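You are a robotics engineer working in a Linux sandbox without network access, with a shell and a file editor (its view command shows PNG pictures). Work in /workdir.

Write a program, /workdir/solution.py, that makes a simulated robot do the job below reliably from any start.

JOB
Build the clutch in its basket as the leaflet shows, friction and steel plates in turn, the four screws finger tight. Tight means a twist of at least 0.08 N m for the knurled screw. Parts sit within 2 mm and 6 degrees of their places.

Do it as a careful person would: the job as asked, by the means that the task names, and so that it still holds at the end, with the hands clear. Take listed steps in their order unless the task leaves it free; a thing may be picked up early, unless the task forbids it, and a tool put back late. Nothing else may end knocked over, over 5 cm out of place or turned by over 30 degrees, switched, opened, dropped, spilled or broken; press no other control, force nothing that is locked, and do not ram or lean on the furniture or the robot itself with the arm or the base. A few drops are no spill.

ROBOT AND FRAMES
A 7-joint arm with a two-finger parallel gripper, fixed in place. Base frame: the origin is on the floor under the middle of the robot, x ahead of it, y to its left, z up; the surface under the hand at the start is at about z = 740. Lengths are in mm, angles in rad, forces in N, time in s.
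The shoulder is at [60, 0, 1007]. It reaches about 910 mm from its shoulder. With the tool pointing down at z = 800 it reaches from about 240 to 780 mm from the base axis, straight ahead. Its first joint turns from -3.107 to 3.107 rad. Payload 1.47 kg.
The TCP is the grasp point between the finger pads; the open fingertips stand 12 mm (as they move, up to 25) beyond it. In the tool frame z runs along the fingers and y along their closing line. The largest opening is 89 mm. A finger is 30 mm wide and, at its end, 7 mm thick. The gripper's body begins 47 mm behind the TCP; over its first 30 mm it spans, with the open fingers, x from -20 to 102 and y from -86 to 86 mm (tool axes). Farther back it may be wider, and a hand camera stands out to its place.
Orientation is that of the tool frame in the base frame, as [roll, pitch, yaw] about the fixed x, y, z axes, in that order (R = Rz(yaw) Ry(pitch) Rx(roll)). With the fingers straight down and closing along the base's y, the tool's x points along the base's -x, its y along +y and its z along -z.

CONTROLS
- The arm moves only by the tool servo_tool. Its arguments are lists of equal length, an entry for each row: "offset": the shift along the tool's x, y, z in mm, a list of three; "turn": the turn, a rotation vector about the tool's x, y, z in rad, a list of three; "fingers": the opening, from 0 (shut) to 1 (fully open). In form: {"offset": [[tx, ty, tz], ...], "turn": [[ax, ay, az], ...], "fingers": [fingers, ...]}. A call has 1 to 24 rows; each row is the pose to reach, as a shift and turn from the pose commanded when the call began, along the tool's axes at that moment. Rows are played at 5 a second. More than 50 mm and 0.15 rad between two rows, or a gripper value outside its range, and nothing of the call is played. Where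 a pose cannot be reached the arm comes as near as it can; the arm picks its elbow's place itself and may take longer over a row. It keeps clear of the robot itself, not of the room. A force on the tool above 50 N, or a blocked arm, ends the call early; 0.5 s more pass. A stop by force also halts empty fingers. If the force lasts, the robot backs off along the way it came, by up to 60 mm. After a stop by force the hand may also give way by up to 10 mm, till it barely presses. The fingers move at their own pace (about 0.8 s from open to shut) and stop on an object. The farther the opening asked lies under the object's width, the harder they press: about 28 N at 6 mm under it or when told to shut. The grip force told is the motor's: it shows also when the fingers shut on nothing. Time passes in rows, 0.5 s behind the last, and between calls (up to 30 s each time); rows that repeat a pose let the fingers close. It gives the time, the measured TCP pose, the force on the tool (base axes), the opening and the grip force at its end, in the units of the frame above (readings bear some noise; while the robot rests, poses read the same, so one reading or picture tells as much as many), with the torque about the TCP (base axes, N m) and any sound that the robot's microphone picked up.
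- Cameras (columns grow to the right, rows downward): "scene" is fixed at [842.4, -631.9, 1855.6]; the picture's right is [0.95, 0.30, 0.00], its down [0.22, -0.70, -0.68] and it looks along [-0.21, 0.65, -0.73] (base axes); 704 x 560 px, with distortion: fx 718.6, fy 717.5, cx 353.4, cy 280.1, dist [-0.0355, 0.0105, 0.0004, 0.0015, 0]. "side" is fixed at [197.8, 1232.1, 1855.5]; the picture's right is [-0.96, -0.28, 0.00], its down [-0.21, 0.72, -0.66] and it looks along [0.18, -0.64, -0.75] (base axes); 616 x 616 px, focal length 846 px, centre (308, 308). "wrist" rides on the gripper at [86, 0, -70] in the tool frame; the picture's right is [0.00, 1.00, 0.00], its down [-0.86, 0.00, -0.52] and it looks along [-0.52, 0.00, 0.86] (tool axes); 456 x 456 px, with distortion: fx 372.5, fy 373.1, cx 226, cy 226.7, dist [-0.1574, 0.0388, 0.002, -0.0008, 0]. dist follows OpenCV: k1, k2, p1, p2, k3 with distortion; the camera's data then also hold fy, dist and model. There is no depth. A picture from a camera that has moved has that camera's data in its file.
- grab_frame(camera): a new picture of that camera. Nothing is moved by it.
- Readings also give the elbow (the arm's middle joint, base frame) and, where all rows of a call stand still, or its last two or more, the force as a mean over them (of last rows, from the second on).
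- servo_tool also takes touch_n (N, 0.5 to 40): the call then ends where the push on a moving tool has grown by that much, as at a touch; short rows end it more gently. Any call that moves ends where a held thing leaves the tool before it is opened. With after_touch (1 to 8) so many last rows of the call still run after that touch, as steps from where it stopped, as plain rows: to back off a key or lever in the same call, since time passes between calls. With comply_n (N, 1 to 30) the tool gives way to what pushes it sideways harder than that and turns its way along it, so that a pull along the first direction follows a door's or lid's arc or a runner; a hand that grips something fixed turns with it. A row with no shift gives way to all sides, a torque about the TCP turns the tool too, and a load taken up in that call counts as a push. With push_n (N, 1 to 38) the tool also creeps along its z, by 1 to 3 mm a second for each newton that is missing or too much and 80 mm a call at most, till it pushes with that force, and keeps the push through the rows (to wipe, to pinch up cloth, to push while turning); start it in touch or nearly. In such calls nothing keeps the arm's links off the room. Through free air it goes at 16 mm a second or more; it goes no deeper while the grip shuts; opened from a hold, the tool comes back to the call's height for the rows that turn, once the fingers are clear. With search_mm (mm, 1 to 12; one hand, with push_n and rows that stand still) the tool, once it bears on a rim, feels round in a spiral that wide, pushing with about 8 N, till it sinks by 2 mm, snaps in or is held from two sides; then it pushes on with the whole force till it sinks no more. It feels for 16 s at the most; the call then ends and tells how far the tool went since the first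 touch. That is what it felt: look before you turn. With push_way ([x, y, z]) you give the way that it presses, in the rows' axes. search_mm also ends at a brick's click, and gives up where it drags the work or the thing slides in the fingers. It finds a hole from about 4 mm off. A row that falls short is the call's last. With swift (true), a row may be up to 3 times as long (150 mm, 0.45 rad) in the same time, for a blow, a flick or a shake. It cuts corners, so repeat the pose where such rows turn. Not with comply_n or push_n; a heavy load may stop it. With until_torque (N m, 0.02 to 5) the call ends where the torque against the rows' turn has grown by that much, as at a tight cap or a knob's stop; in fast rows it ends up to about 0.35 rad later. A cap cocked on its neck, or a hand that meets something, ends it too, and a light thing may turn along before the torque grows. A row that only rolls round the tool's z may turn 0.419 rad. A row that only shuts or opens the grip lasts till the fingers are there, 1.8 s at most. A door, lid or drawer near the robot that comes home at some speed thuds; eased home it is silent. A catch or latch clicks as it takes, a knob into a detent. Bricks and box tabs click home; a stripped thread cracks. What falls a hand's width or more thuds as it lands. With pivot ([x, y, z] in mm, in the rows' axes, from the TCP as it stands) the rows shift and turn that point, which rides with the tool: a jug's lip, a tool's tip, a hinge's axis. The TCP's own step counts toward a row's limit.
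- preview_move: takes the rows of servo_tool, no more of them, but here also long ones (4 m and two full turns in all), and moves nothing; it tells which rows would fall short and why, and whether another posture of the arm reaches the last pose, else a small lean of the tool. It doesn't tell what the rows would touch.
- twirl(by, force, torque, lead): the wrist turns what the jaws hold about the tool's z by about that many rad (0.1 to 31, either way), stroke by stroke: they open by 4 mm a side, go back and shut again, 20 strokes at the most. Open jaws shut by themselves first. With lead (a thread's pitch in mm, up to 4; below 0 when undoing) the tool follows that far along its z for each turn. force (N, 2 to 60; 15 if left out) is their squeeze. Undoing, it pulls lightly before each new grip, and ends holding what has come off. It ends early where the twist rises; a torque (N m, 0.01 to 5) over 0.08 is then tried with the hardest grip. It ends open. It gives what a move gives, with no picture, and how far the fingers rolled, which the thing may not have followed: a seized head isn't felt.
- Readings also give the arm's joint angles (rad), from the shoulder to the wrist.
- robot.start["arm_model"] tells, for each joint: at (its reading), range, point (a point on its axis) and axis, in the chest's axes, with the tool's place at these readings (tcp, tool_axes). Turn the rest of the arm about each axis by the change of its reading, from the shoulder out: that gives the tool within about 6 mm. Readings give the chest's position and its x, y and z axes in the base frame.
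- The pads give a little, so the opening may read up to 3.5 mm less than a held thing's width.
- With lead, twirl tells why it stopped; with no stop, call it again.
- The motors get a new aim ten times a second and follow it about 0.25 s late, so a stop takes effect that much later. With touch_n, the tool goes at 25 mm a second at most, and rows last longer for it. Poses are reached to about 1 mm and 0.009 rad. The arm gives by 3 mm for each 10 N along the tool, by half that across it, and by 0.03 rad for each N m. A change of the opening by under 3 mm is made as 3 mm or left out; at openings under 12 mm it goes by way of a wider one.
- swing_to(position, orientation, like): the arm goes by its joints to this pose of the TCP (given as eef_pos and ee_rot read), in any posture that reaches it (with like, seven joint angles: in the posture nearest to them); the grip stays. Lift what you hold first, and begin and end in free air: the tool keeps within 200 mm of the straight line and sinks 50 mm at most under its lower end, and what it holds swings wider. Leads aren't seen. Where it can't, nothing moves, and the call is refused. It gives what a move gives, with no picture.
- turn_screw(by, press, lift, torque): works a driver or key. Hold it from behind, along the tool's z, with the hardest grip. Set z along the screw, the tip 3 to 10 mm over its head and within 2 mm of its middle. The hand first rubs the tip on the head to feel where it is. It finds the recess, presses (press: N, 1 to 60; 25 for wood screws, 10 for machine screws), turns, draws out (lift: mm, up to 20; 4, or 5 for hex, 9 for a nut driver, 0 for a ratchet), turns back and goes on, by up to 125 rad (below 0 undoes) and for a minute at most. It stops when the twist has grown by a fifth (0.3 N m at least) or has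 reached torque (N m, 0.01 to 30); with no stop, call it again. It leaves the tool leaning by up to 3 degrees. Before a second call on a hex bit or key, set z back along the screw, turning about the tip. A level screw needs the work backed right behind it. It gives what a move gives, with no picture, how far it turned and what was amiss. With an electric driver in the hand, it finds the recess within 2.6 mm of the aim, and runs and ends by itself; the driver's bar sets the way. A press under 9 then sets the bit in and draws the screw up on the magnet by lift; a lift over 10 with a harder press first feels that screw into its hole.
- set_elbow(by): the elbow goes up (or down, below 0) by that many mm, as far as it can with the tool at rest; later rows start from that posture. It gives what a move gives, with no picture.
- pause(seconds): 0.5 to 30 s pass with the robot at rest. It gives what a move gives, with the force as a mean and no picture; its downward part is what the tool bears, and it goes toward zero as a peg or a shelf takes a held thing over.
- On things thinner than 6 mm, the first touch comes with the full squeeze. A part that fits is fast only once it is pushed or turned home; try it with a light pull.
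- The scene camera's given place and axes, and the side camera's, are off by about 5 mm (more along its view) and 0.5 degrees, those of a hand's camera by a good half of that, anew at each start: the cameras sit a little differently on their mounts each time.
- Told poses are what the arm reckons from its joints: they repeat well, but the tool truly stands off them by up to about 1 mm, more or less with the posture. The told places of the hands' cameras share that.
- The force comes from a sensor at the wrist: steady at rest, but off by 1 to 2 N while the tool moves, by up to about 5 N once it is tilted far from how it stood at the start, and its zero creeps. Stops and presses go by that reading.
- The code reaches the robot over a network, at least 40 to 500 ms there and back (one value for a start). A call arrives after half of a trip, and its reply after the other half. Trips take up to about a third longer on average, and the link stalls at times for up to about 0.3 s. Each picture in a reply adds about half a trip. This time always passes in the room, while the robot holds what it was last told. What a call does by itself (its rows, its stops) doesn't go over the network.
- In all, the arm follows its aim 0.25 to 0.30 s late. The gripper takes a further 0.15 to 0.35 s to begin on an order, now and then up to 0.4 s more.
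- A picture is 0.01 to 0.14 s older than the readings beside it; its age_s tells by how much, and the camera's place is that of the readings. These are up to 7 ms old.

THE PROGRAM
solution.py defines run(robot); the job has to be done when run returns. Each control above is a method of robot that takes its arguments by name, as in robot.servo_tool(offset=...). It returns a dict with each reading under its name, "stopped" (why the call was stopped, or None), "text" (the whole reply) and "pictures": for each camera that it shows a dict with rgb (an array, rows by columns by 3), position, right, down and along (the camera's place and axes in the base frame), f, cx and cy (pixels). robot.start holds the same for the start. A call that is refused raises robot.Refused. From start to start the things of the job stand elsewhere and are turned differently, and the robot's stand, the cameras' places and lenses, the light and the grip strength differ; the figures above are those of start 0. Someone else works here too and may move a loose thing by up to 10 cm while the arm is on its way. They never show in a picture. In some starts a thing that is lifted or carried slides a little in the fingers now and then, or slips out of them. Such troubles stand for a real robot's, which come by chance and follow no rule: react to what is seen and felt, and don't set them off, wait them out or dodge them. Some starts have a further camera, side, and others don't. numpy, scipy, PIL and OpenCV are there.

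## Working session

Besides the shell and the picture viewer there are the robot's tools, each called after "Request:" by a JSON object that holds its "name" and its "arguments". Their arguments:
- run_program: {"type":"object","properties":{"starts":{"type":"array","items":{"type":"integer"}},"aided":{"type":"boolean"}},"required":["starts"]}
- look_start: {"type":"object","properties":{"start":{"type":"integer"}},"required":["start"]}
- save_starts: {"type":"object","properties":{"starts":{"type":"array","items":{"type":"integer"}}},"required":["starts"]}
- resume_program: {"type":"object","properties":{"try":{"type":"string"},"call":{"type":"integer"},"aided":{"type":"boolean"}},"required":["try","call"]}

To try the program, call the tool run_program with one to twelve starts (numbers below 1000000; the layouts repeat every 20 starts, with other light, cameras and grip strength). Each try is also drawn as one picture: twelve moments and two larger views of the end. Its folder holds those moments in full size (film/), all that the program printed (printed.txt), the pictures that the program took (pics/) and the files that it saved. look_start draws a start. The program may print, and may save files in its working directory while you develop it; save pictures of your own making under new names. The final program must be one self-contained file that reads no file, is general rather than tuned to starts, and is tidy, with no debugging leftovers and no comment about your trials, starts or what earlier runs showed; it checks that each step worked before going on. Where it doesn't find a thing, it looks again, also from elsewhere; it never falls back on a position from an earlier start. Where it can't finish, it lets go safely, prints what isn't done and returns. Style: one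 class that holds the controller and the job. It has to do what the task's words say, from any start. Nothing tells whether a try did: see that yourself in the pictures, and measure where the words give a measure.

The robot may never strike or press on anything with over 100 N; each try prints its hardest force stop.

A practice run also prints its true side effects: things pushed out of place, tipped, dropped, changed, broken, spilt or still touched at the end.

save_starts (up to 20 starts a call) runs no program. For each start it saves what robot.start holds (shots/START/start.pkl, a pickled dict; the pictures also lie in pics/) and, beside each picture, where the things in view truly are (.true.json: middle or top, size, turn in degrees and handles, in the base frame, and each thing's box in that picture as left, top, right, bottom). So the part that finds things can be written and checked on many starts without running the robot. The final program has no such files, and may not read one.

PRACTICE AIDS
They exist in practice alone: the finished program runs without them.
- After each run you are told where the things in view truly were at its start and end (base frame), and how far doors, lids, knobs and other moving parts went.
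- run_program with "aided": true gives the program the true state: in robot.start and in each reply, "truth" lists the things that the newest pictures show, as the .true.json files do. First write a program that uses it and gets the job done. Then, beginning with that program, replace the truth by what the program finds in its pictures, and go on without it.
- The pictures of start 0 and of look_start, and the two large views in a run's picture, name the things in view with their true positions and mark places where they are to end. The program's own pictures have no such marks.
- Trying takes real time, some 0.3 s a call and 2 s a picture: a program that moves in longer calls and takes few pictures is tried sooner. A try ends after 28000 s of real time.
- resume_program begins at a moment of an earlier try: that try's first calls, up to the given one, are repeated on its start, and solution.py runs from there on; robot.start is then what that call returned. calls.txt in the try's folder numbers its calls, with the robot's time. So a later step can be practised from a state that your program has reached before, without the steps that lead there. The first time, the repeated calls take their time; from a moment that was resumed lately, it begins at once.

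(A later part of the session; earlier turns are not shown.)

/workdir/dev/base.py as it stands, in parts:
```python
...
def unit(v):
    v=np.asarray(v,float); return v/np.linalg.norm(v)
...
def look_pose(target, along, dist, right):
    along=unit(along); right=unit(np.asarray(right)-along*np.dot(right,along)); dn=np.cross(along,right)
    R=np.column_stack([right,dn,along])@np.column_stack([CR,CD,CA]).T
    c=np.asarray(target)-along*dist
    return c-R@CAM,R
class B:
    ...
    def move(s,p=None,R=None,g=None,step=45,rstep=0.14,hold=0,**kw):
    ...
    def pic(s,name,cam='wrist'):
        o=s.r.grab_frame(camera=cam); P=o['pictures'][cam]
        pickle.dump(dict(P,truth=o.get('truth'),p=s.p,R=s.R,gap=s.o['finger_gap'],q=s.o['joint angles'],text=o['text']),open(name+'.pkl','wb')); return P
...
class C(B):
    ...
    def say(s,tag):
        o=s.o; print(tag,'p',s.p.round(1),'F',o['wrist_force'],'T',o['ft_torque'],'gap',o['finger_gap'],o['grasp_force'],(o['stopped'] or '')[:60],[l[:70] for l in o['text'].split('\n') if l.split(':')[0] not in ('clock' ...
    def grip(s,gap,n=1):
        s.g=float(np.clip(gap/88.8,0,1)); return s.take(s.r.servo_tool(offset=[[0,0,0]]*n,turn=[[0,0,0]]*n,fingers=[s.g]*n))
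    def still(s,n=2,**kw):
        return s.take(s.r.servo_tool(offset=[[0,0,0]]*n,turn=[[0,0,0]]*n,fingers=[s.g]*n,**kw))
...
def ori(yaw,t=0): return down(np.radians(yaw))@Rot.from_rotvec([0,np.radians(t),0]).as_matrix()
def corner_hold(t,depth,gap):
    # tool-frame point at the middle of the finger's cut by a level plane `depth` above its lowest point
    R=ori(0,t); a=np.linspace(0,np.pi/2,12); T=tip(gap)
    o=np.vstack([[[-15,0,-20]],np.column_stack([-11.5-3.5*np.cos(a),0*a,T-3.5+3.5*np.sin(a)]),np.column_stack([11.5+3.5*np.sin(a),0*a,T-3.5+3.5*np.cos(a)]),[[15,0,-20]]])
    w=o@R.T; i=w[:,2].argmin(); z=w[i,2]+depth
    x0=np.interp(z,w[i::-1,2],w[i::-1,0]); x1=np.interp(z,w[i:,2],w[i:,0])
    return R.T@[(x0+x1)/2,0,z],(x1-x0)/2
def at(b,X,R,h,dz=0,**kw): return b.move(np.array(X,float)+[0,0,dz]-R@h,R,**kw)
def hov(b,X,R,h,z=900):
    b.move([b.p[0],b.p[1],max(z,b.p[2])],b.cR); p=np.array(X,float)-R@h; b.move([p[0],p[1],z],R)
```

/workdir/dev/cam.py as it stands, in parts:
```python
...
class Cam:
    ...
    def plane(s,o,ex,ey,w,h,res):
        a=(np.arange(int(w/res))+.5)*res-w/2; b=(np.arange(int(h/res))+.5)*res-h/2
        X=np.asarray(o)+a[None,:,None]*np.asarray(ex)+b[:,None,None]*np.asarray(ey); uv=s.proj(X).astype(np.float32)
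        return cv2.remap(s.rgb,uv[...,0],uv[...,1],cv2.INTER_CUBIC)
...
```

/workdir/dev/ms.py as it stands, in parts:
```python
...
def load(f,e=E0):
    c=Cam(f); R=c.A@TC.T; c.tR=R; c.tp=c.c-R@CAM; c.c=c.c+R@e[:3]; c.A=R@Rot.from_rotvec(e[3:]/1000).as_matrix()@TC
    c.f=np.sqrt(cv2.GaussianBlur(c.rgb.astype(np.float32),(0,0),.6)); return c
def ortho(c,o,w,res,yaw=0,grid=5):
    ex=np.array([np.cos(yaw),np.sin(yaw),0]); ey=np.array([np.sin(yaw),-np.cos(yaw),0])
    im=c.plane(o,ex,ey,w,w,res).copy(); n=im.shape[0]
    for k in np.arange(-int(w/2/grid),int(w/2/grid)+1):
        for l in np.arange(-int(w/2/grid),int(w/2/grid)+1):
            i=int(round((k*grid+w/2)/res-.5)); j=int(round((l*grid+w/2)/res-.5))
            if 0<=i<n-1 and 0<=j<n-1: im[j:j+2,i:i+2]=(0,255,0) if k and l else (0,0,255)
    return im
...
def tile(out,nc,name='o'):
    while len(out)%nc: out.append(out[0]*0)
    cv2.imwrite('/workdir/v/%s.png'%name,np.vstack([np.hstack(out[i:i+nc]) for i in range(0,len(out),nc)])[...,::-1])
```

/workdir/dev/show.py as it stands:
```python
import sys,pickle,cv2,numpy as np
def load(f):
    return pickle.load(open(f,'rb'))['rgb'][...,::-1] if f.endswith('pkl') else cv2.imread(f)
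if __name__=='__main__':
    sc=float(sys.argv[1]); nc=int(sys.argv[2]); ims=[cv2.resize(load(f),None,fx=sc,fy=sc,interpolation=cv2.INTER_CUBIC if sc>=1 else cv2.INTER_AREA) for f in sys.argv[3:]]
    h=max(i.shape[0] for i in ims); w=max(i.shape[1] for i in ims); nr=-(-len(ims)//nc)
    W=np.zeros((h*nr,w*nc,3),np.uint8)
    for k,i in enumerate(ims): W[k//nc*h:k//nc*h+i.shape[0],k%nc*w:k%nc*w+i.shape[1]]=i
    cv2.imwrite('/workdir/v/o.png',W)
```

Request:
{"name": "resume_program", "arguments": {"try": "009_start0", "call": 113}}

```text
start 0: the program ran to its end; ended at 313 s after 119 calls; force stops 0; side effects: none; picture: runs/010_start0/film.png
truly, at the start (base frame, mm): thrust washer middle [503.0, 457.0, 758.0], turned -45.0 degrees; clutch hub middle [473.0, 243.0, 761.0], turned -142.0 degrees; friction plate middle [184.0, 523.0, 757.0], turned -25.0 degrees; steel plate middle [694.0, 108.0, 757.0], turned -46.0 degrees; friction plate middle [283.0, 416.0, 757.0], turned -21.0 degrees; steel plate middle [795.0, 2.0, 757.0], turned -39.0 degrees; friction plate middle [299.0, 629.0, 757.0], turned -17.0 degrees; steel plate middle [908.0, 110.0, 757.0], turned -32.0 degrees; friction plate middle [397.0, 521.0, 757.0], turned -13.0 degrees; push pin middle [726.0, 386.0, 763.0], turned -107.0 degrees; thrust bearing middle [719.0, 317.0, 769.0], turned -45.0 degrees; pressure plate middle [807.0, 216.0, 761.0], turned -41.0 degrees; clutch spring middle [449.0, 345.0, 755.0], turned 54.0 degrees; clutch spring middle [562.0, 434.0, 765.0], turned 96.0 degrees; clutch spring middle [520.0, 292.0, 751.0], turned 139.0 degrees; clutch spring middle [360.0, 268.0, 755.0], turned 86.0 degrees
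truly, at the end (base frame, mm): clutch hub middle [587.0, 360.0, 809.0], turned -135.0 degrees; friction plate middle [587.0, 360.0, 803.0], turned -90.0 degrees; friction plate middle [587.0, 360.0, 798.0], turned -90.0 degrees; steel plate middle [587.0, 361.0, 806.0], turned -15.0 degrees; friction plate middle [587.0, 360.0, 808.0], turned -90.0 degrees; steel plate middle [587.0, 360.0, 801.0], turned -15.0 degrees; friction plate middle [587.0, 360.0, 794.0], turned -45.0 degrees; push pin middle [586.0, 361.0, 812.0], turned -107.0 degrees; thrust bearing middle [587.0, 361.0, 810.0], turned -29.0 degrees; pressure plate middle [807.0, 216.0, 761.0], turned -41.0 degrees; clutch spring middle [449.0, 345.0, 755.0], turned 54.0 degrees; clutch spring middle [562.0, 434.0, 765.0], turned 96.0 degrees; clutch spring middle [524.0, 296.0, 749.0], turned 139.0 degrees; clutch spring middle [360.0, 268.0, 755.0], turned 86.0 degrees; knurled screw middle [366.0, 210.0, 751.0], turned -98.0 degrees; knurled screw middle [542.0, 81.0, 751.0], turned 71.0 degrees
26, 0.25]']
up p [182.7 524.6 807.8] F [-0.7, -0.1, 0.0] T [0.01, -0.06, 0.01] gap 77.5 0.0  []
touch p [587.2 361.6 827.8] F [-0.4, -0.1, 1.3] T [0.04, 0.0, 0.01] gap 77.5 0.1 stopped in row 17: the force on the tool changed by as much  []
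[587.2  361.65 815.59]
rel p [587.5 361.  830.2] F [-0.2, 0.1, 2.1] T [0.04, 0.0, -0.04] gap 70.8 0.1  ['mean force: [-0.25, 0.2, 1.55]']
c [-5.75  0.   12.73] 9.57519653688922 76.39370799519057
dn p [796.9   4.2 772.8] F [-0.5, 0.2, 1.4] T [-0.03, -0.04, 0.0] gap 67.6 0.0  []
grip p [797.1   4.  770.7] F [-0.1, -0.1, -0.1] T [0.01, 0.01, 0.0] gap 82.0 0.0  ['mean force: [-0.18, -0.03, -0.33]']
up p [795.8   3.4 808.6] F [-0.2, -0.2, -0.5] T [0.03, -0.01, 0.01] gap 82.0 0.0  []
touch p [588.3 364.3 829.2] F [0.2, -0.2, 1.6] T [0.01, 0.06, 0.01] gap 81.6 0.0 stopped in row 20: the force on the tool changed by as much  []
[587.16 362.4  815.41]
rel p [587.7 364.5 832.5] F [-0.9, -0.2, 3.7] T [-0.01, 0.03, -0.01] gap 74.0 1.6  ['mean force: [-0.75, -0.15, 2.95]']
SHORT [588. 365. 882.] [587.6  364.05 879.4 ] [0.84, 0.522, -0.316, 1.686, 0.394, 0.757, -0.712]
d [ 0.    0.   12.21] 15.0 73.394278988959
dn p [297.7 630.  769.8] F [0.0, 0.3, 2.0] T [-0.01, 0.01, 0.0] gap 64.3 0.1  []
grip p [298.5 631.  768.5] F [-0.2, -0.1, 0.1] T [0.02, -0.01, 0.0] gap 78.8 0.2  ['mean force: [-0.19, -0.13, 0.2]']
up p [298.3 629.2 807.2] F [-0.1, -0.2, 0.2] T [0.05, -0.01, 0.0] gap 78.8 0.1  []
SHORT [587. 362. 842.] [587.6  361.85 845.5 ] [0.833, 0.724, -0.325, 1.395, 0.246, 1.065, -0.705]
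touch p [585.9 361.5 827.8] F [-0.5, -0.3, 1.0] T [0.02, -0.01, 0.0] gap 79.2 0.3 stopped in row 18: the force on the tool changed by as much  []
[585.9  361.55 815.59]
rel p [586.7 360.8 830.3] F [0.0, 0.0, 0.9] T [0.02, -0.01, -0.02] gap 71.2 0.6  ['mean force: [-0.13, -0.05, 0.67]']
pin p [723.7 385.8 793.1] F [0.1, -0.3, 0.4] T [0.02, 0.05, 0.02] gap 9.6 23.2  ['mean force: [0.02, -0.11, 0.45]']
pin down p [584.2 360.8 841.9] F [-0.5, -0.2, 1.1] T [0.01, 0.03, 0.01] gap 9.6 23.5 stopped in row 16: the force on the tool changed by as much  []
[586.32 361.98 824.8 ]
[-4.    0.   22.66]
b0 p [717.7 317.  792.8] F [0.0, 0.0, 0.6] T [-0.01, 0.06, 0.0] gap 35.5 0.1  []
bear p [717.7 317.  792.7] F [0.0, 0.1, 0.6] T [-0.03, 0.04, -0.01] gap 24.0 21.6  ['mean force: [-0.03, 0.0, 0.51]']
bear down p [585.4 361.  850.3] F [-0.6, -0.3, 1.5] T [0.02, 0.04, 0.01] gap 24.0 21.2 stopped in row 15: the force on the tool changed by as much  []
[586.82 362.45 827.38]
```

```bash
cd /workdir; cat > dev/e1.py <<'EOF'
def run(robot):
    b=C(robot); X,Y=586.8,361.75; b.g=.3
    def views(name,t,dist,ye,z=900):
        for y,e in ye:
            d=np.array([np.cos(np.radians(y)),np.sin(np.radians(y)),0])
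            al=-d*np.cos(np.radians(e))+[0,0,-np.sin(np.radians(e))]
            p,R=look_pose(t,al,dist,np.cross([0,0,-1],d))
            b.move([b.p[0],b.p[1],max(z,b.p[2])]); b.move([p[0],p[1],z],R); o=b.move(p,R); b.pic('%s_%d_%d'%(name,y,e))
    b.move(b.p+[0,0,20],g=1)
    views('asm',[X,Y,820],170,[(45,70)],920)
    R=ori(48.35,24); h,w=corner_hold(24,4,22); h=np.array([-6,0,19.]); print((R@([[-13,0,24.0]]-h).T).T); P=[806.7,216.8,772.5]
    b.grip(36); hov(b,P,R,h,850); at(b,P,R,h,15);b.pic('pp0'); at(b,P,R,h,0,touch_n=3,step=2); b.say('pp0'); b.grip(12,2); b.say('pp'); at(b,P,R,h,60); b.still(); b.say('up'); b.pic('pp1')
    b.move(b.p+[-60,0,60]); R=ori(44.6,24); hov(b,[X,Y,0],R,h,900); at(b,[X,Y,865],R,h); b.pic('pp2'); at(b,[X,Y,820],R,h,touch_n=5,step=2); b.say('pp down'); print(b.p+R@h); b.grip(30); b.move(b.p+[0,0,50],R,g=1)
    views('top',[X,Y,820],170,[(45,85),(-45,55)],920)
    views('scr',[366,211,751],140,[(-60,80),(-60,50),(120,55),(-100,30)])
    views('scr2',[542,82,751],140,[(10,80),(-80,50),(100,40)])
    views('spr',[449,346,755],150,[(-45,85),(-45,45),(130,55)])
    views('spl',[524,297,749],150,[(-45,75),(-140,55),(130,65)])
    views('blk',[620,215,767],260,[(-45,85),(-45,50),(130,55)],960)
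    views('str',[420,370,750],260,[(-45,85),(135,50)],960)
    views('bas',[X,Y,760],200,[(170,35),(-100,35)],960)
EOF
cat dev/base.py dev/e1.py > solution.py; tail -1 runs/010_start0/calls.txt
```

```text
232 312.6 s grab_frame
```

Request:
{"name": "resume_program", "arguments": {"try": "010_start0", "call": 232}}

```text
start 0: the program ran to its end; ended at 462 s after 111 calls; force stops 0; side effects: none; picture: runs/011_start0/film.png
truly, at the start (base frame, mm): thrust washer middle [503.0, 457.0, 758.0], turned -45.0 degrees; clutch hub middle [473.0, 243.0, 761.0], turned -142.0 degrees; friction plate middle [184.0, 523.0, 757.0], turned -25.0 degrees; steel plate middle [694.0, 108.0, 757.0], turned -46.0 degrees; friction plate middle [283.0, 416.0, 757.0], turned -21.0 degrees; steel plate middle [795.0, 2.0, 757.0], turned -39.0 degrees; friction plate middle [299.0, 629.0, 757.0], turned -17.0 degrees; steel plate middle [908.0, 110.0, 757.0], turned -32.0 degrees; friction plate middle [397.0, 521.0, 757.0], turned -13.0 degrees; push pin middle [726.0, 386.0, 763.0], turned -107.0 degrees; thrust bearing middle [719.0, 317.0, 769.0], turned -45.0 degrees; pressure plate middle [807.0, 216.0, 761.0], turned -41.0 degrees; clutch spring middle [449.0, 345.0, 755.0], turned 54.0 degrees; clutch spring middle [562.0, 434.0, 765.0], turned 96.0 degrees; clutch spring middle [520.0, 292.0, 751.0], turned 139.0 degrees; clutch spring middle [360.0, 268.0, 755.0], turned 86.0 degrees
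truly, at the end (base frame, mm): clutch hub middle [587.0, 361.0, 809.0], turned -135.0 degrees; friction plate middle [587.0, 361.0, 803.0], turned -90.0 degrees; friction plate middle [587.0, 361.0, 798.0], turned -90.0 degrees; steel plate middle [587.0, 361.0, 806.0], turned -15.0 degrees; friction plate middle [587.0, 361.0, 808.0], turned -90.0 degrees; steel plate middle [587.0, 361.0, 801.0], turned -15.0 degrees; friction plate middle [587.0, 361.0, 794.0], turned -45.0 degrees; push pin middle [587.0, 361.0, 812.0], turned -107.0 degrees; thrust bearing middle [587.0, 361.0, 810.0], turned -29.0 degrees; pressure plate middle [588.0, 361.0, 812.0], turned -45.0 degrees; clutch spring middle [449.0, 345.0, 755.0], turned 54.0 degrees; clutch spring middle [562.0, 434.0, 765.0], turned 96.0 degrees; clutch spring middle [524.0, 296.0, 749.0], turned 139.0 degrees; clutch spring middle [360.0, 268.0, 755.0], turned 86.0 degrees; knurled screw middle [366.0, 210.0, 751.0], turned -98.0 degrees; knurled screw middle [542.0, 81.0, 751.0], turned 71.0 degrees
.187, 0.955, 0.52, 0.874, -0.876]
pp0 p [805.6 215.2 794.3] F [0.0, -0.3, 3.0] T [0.0, 0.05, 0.01] gap 36.0 0.2  []
pp p [806.3 214.8 795. ] F [-1.1, -0.2, 4.0] T [-0.09, 0.08, 0.04] gap 24.0 27.7  ['mean force: [-0.73, -0.23, 4.01]']
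SHORT [805. 215. 852.] [804.4  214.95 849.  ] [0.311, 1.021, -0.171, 0.953, 0.497, 0.883, -0.866]
up p [804.5 215.2 849.3] F [0.1, 0.1, -1.2] T [-0.03, 0.05, 0.01] gap 24.0 28.2  ['mean force: [0.12, 0.09, -1.11]']
pp down p [585.1 361.  848.4] F [-1.1, -0.8, 0.7] T [-0.03, 0.04, 0.01] gap 24.0 28.2 stopped in row 22: the force on the tool changed by as much  []
[586.7  362.53 828.6 ]
SHORT [364. 199. 801.] [363.8  201.45 896.7 ] [1.869, -2.023, -1.234, 2.691, -1.501, 1.632, -3.06]
SHORT [364. 201. 900.] [363.4  202.45 896.9 ] [1.873, -2.021, -1.234, 2.691, -1.503, 1.63, -3.056]
SHORT [512.  77. 900.] [363.5  202.45 898.1 ] [1.883, -2.011, -1.227, 2.686, -1.496, 1.634, -3.061]
SHORT [512.  77. 793.] [363.2  202.85 897.9 ] [1.894, -2.009, -1.222, 2.684, -1.497, 1.642, -3.056]
SHORT [541.  88. 900.] [364.5  203.35 898.9 ] [1.911, -2.011, -1.208, 2.674, -1.496, 1.658, -3.06]
SHORT [541.  88. 802.] [365.4  202.75 898.  ] [1.92, -2.019, -1.206, 2.665, -1.496, 1.674, -3.06]
SHORT [507. 314. 803.] [512.2  319.85 823.2 ] [2.777, -1.463, -1.484, 1.868, -1.688, 1.758, 2.281]
SHORT [512. 320. 900.] [508.7  318.85 879.1 ] [2.875, -1.368, -1.417, 1.716, -1.548, 1.918, 2.201]
SHORT [527. 300. 900.] [525.2  300.55 898.  ] [3.06, -0.417, -2.391, 1.829, -0.354, 0.997, 3.065]
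SHORT [527. 300. 808.] [525.6  298.35 888.7 ] [3.044, -0.428, -2.388, 1.852, -0.353, 0.963, 3.065]
SHORT [526. 298. 900.] [525.7  297.15 889.5 ] [3.035, -0.424, -2.386, 1.855, -0.342, 0.958, 3.072]
SHORT [533. 286. 900.] [525.   295.75 890.5 ] [3.061, -0.407, -2.419, 1.862, -0.316, 0.953, 3.063]
SHORT [533. 286. 806.] [525.6  294.15 890.2 ] [3.047, -0.403, -2.416, 1.869, -0.302, 0.942, 3.06]
SHORT [526. 294. 960.] [525.5  292.85 891.  ] [3.046, -0.4, -2.416, 1.871, -0.298, 0.944, 3.068]
SHORT [403. 387. 960.] [410.   382.75 960.6 ] [3.065, -0.88, -1.567, 1.742, -1.204, 1.796, 2.302]
SHORT [403. 387. 908.] [409.6  382.95 952.6 ] [3.061, -0.911, -1.557, 1.756, -1.23, 1.799, 2.339]
SHORT [410. 383. 960.] [410.4  381.75 954.5 ] [3.06, -0.904, -1.557, 1.756, -1.227, 1.801, 2.353]
SHORT [577. 306. 960.] [569.5  315.25 959.6 ] [2.567, -1.562, -1.199, 1.798, -1.506, 1.522, -3.061]
SHORT [577. 306. 845.] [569.5  315.25 958.6 ] [2.595, -1.637, -1.143, 1.799, -1.571, 1.593, -3.058]
```

```bash
cd /workdir; R=runs/011_start0; head -7 $R/printed.txt | cut -c1-200; python3 dev/show.py 1.0 4 $R/{asm_45_70,pp1,top_45_85,top_-45_55,scr_-60_80,scr_-60_50,scr_120_55,spr_-45_85}.pkl
```

```text
[[-2.9  -3.26 -7.41]]
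SHORT [805. 215. 850.] [806.2  216.85 852.6 ] [0.321, 1.018, -0.187, 0.955, 0.52, 0.874, -0.876]
pp0 p [805.6 215.2 794.3] F [0.0, -0.3, 3.0] T [0.0, 0.05, 0.01] gap 36.0 0.2  []
pp p [806.3 214.8 795. ] F [-1.1, -0.2, 4.0] T [-0.09, 0.08, 0.04] gap 24.0 27.7  ['mean force: [-0.73, -0.23, 4.01]']
SHORT [805. 215. 852.] [804.4  214.95 849.  ] [0.311, 1.021, -0.171, 0.953, 0.497, 0.883, -0.866]
up p [804.5 215.2 849.3] F [0.1, 0.1, -1.2] T [-0.03, 0.05, 0.01] gap 24.0 28.2  ['mean force: [0.12, 0.09, -1.11]']
pp down p [585.1 361.  848.4] F [-1.1, -0.8, 0.7] T [-0.03, 0.04, 0.01] gap 24.0 28.2 stopped in row 22: the force on the tool changed by as much  []
```

View /workdir/v/o.png

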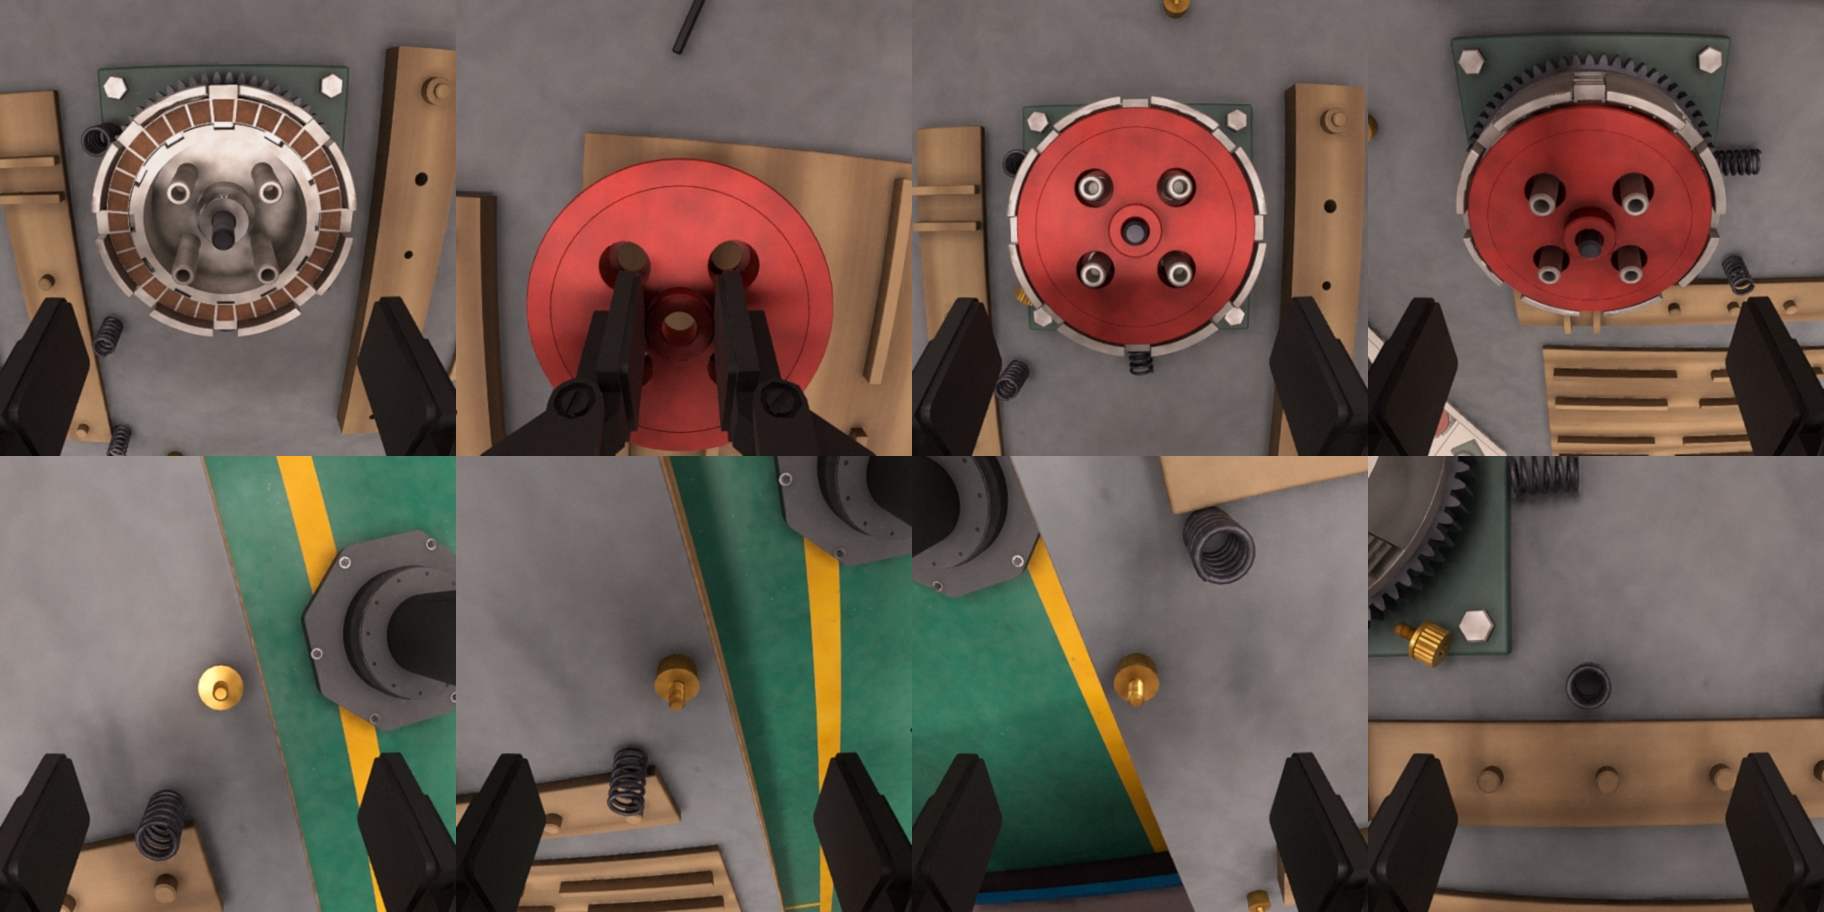

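```bash
cd /workdir; cat > /tmp/t.py <<'EOF'
import sys; sys.path.insert(0,'dev')
from ms import *
R='runs/011_start0/'
def side(c,X,w,res,g=2,axis=(0,0,1)):
    d=np.array(X)-c.c; axis=np.array(axis,float); ex=unit(np.cross(d,axis))
    im=c.plane(X,ex,-axis,w,w,res).astype(np.float32); im=(255*(im/255)**.7).astype(np.uint8); n=im.shape[0]
    for k in np.arange(-int(w/2/g),int(w/2/g)+1):
        for l in np.arange(-int(w/2/g),int(w/2/g)+1):
            i=int(round((k*g+w/2)/res-.5)); j=int(round((l*g+w/2)/res-.5))
            if 0<=i<n-1 and 0<=j<n-1: im[j:j+2,i:i+2]=(0,255,0) if k%5 and l%5 else (0,0,255)
    return im
o=[side(load(R+'scr_-60_50.pkl'),[366,210.8,749.3],50,.125),side(load(R+'spr_-45_45.pkl'),[449,345.8,759.3],50,.125),side(load('runs/010_start0/p0.pkl'),[726,386.8,759.3],60,.15),
 ortho(load(R+'spr_-45_85.pkl'),[449,345.8,769.3],25,.0625,0,1),
 ortho(load(R+'top_45_85.pkl'),[586.8+0,361.75+27,829.3],25,.0625,0,1), ortho(load(R+'scr_-60_80.pkl'),[366,210.8,751.3],25,.0625,0,1), ortho(load(R+'top_45_85.pkl'),[586.8+0,361.75+27,816.5],25,.0625,0,1),ortho(load(R+'top_45_85.pkl'),[586.8+0,361.75,826.5],30,.075,0,1)]
tile(o,4)
EOF
python3 /tmp/t.py
```

```text
(no output)
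```

View /workdir/v/o.png

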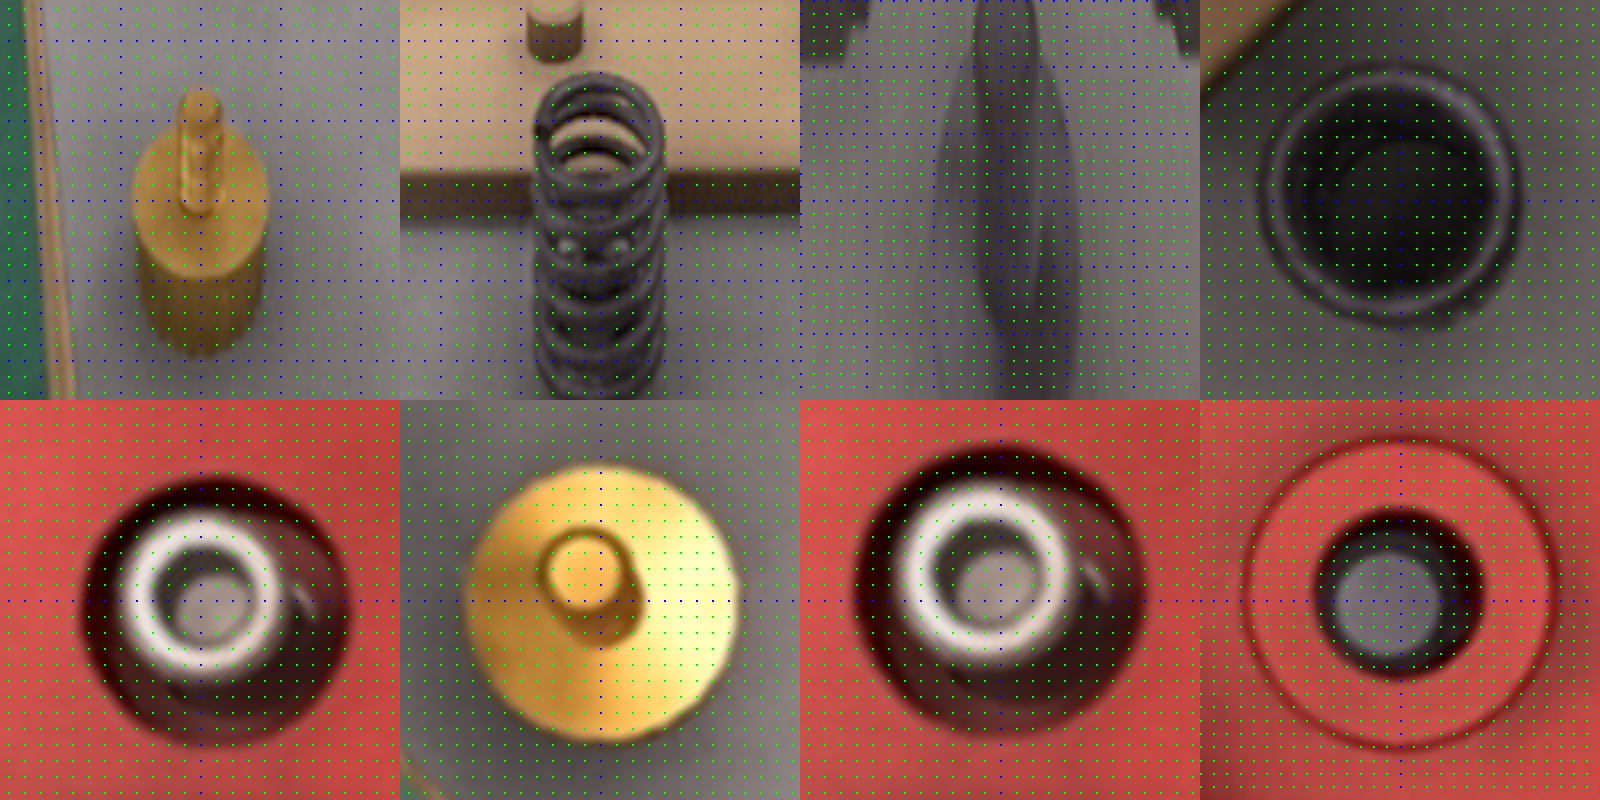

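```bash
cd /workdir; ls; ls dev runs shots; cat dev/base.py; cat dev/cam.py
```

```text
dev
pics
runs
shots
solution.py
start0
v
dev:
base.py
cam.py
e1.py
m1.py
m2.py
ms.py
show.py

runs:
002_start0
003_start0
004_start0
006_start0
007_start0
008_start0
009_start0
010_start0
011_start0

shots:
0
1
10
11
12
13
14
15
16
17
18
19
2
20
21
22
23
3
33
4
40
41
5
53
6
7
8
9
import numpy as np, cv2, pickle, time
from scipy.spatial.transform import Rotation as Rot
def unit(v):
    v=np.asarray(v,float); return v/np.linalg.norm(v)
def down(yaw):
    # tool x (camera side) points along direction yaw
    x=np.array([np.cos(yaw),np.sin(yaw),0]); z=np.array([0,0,-1.]); return np.column_stack([x,np.cross(z,x),z])
CAM=np.array([86,0,-70.]); CA=unit([-0.518,0,0.8554]); CR=np.array([0,1.,0]); CD=np.cross(CA,CR)
def look_pose(target, along, dist, right):
    along=unit(along); right=unit(np.asarray(right)-along*np.dot(right,along)); dn=np.cross(along,right)
    R=np.column_stack([right,dn,along])@np.column_stack([CR,CD,CA]).T
    c=np.asarray(target)-along*dist
    return c-R@CAM,R
class B:
    def __init__(s,robot):
        s.r=robot; s.take(robot.start); s.cp=s.p.copy(); s.cR=s.R.copy(); s.g=1.0; s.n=0
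    def take(s,o):
        s.o=o; s.p=np.array(o['eef_pos'],float); s.R=Rot.from_euler('xyz',o['ee_rot']).as_matrix(); return o
    def swing(s,p,R,like=None):
        kw={} if like is None else dict(like=list(like))
        o=s.take(s.r.swing_to(position=[float(v) for v in p],orientation=[float(v) for v in Rot.from_matrix(R).as_euler('xyz')],**kw))
        s.cp=np.array(p,float); s.cR=R.copy(); return o
    def move(s,p=None,R=None,g=None,step=45,rstep=0.14,hold=0,**kw):
        p=s.cp if p is None else np.array(p,float); R=s.cR if R is None else R
        if g is not None: s.g=g
        for _ in range(4):
            d=s.R.T@(p-s.p); w=Rot.from_matrix(s.R.T@R).as_rotvec()
            n=int(max(1,np.ceil(np.linalg.norm(d)/step),np.ceil(np.linalg.norm(w)/rstep)))
            m=min(n,24-hold); fr=[(i+1)/n for i in range(m)]
            if m==n: fr+=[1.0]*hold
            o=s.take(s.r.servo_tool(offset=[(d*f).tolist() for f in fr],turn=[(w*f).tolist() for f in fr],fingers=[float(s.g)]*len(fr),**kw))
            if o['stopped']:
                s.cp=s.p.copy(); s.cR=s.R.copy(); return o
            s.cp=p.copy(); s.cR=R.copy()
            if m==n: break
        if np.linalg.norm(s.p-p)>3: print('SHORT',p.round(),s.p,o['joint angles'])
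        return o
    def pic(s,name,cam='wrist'):
        o=s.r.grab_frame(camera=cam); P=o['pictures'][cam]
        pickle.dump(dict(P,truth=o.get('truth'),p=s.p,R=s.R,gap=s.o['finger_gap'],q=s.o['joint angles'],text=o['text']),open(name+'.pkl','wb')); return P
TC=np.column_stack([CR,CD,CA])
def tip(g): return 12+np.sqrt(55**2-(35.465-(88.8-g)/2)**2)-42.039
class C(B):
    bias=np.array([0.3,1.15,-0.5])
    def take(s,o):
        super().take(o); s.p=s.p+s.bias; return o
    def say(s,tag):
        o=s.o; print(tag,'p',s.p.round(1),'F',o['wrist_force'],'T',o['ft_torque'],'gap',o['finger_gap'],o['grasp_force'],(o['stopped'] or '')[:60],[l[:70] for l in o['text'].split('\n') if l.split(':')[0] not in ('clock','eef_pos','ee_rot','wrist_force','ft_torque','finger_gap','grasp_force','joint angles','elbow','chest position','chest axes') and not l.startswith(('joints allow','stop'))])
    def grip(s,gap,n=1):
        s.g=float(np.clip(gap/88.8,0,1)); return s.take(s.r.servo_tool(offset=[[0,0,0]]*n,turn=[[0,0,0]]*n,fingers=[s.g]*n))
    def still(s,n=2,**kw):
        return s.take(s.r.servo_tool(offset=[[0,0,0]]*n,turn=[[0,0,0]]*n,fingers=[s.g]*n,**kw))
    def over(s,x,y,yaw,z=890):
        s.move([s.p[0],s.p[1],max(z,s.p[2])],s.cR); s.move([x,y,z],down(np.radians(yaw)))
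    def z(s,z,**kw): return s.move([s.cp[0],s.cp[1],z],**kw)
np.set_printoptions(precision=2,suppress=True,linewidth=160)
def ori(yaw,t=0): return down(np.radians(yaw))@Rot.from_rotvec([0,np.radians(t),0]).as_matrix()
def corner_hold(t,depth,gap):
    # tool-frame point at the middle of the finger's cut by a level plane `depth` above its lowest point
    R=ori(0,t); a=np.linspace(0,np.pi/2,12); T=tip(gap)
    o=np.vstack([[[-15,0,-20]],np.column_stack([-11.5-3.5*np.cos(a),0*a,T-3.5+3.5*np.sin(a)]),np.column_stack([11.5+3.5*np.sin(a),0*a,T-3.5+3.5*np.cos(a)]),[[15,0,-20]]])
    w=o@R.T; i=w[:,2].argmin(); z=w[i,2]+depth
    x0=np.interp(z,w[i::-1,2],w[i::-1,0]); x1=np.interp(z,w[i:,2],w[i:,0])
    return R.T@[(x0+x1)/2,0,z],(x1-x0)/2
def at(b,X,R,h,dz=0,**kw): return b.move(np.array(X,float)+[0,0,dz]-R@h,R,**kw)
def hov(b,X,R,h,z=900):
    b.move([b.p[0],b.p[1],max(z,b.p[2])],b.cR); p=np.array(X,float)-R@h; b.move([p[0],p[1],z],R)
import numpy as np, cv2, pickle
class Cam:
    def __init__(s,P):
        if isinstance(P,str): P=pickle.load(open(P,'rb'))
        s.P=P; s.rgb=P['rgb']; s.c=np.array(P['position'],float)
        A=np.column_stack([P['right'],P['down'],P['along']]); u,_,vt=np.linalg.svd(A); s.A=u@vt
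        s.K=np.array([[P['f'],0,P['cx']],[0,P.get('fy',P['f']),P['cy']],[0,0,1.]]); s.d=np.array(P.get('dist',np.zeros(5)),float)
    def proj(s,X):
        X=np.asarray(X,float); q=(X-s.c)@s.A; x=q[...,0]/q[...,2]; y=q[...,1]/q[...,2]; r2=x*x+y*y
        k1,k2,p1,p2,k3=s.d; k=1+r2*(k1+r2*(k2+r2*k3))
        return np.stack([s.K[0,0]*(x*k+2*p1*x*y+p2*(r2+2*x*x))+s.K[0,2], s.K[1,1]*(y*k+p1*(r2+2*y*y)+2*p2*x*y)+s.K[1,2]],-1)
    def ray(s,uv):
        uv=np.asarray(uv,float); n=cv2.undistortPointsIter(uv.reshape(-1,1,2),s.K,s.d,None,None,(3,30,1e-9)).reshape(-1,2)
        d=np.column_stack([n,np.ones(len(n))])@s.A.T; d/=np.linalg.norm(d,axis=1,keepdims=True); return d.reshape(uv.shape[:-1]+(3,))
    def onz(s,uv,z):
        d=s.ray(uv); return s.c+d*((z-s.c[2])/d[...,2])[...,None]
    def plane(s,o,ex,ey,w,h,res):
        a=(np.arange(int(w/res))+.5)*res-w/2; b=(np.arange(int(h/res))+.5)*res-h/2
        X=np.asarray(o)+a[None,:,None]*np.asarray(ex)+b[:,None,None]*np.asarray(ey); uv=s.proj(X).astype(np.float32)
        return cv2.remap(s.rgb,uv[...,0],uv[...,1],cv2.INTER_CUBIC)
def tri(rs):
    A=np.zeros((3,3)); b=np.zeros(3)
    for c,d in rs:
        M=np.eye(3)-np.outer(d,d); A+=M; b+=M@c
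    return np.linalg.solve(A,b)
```

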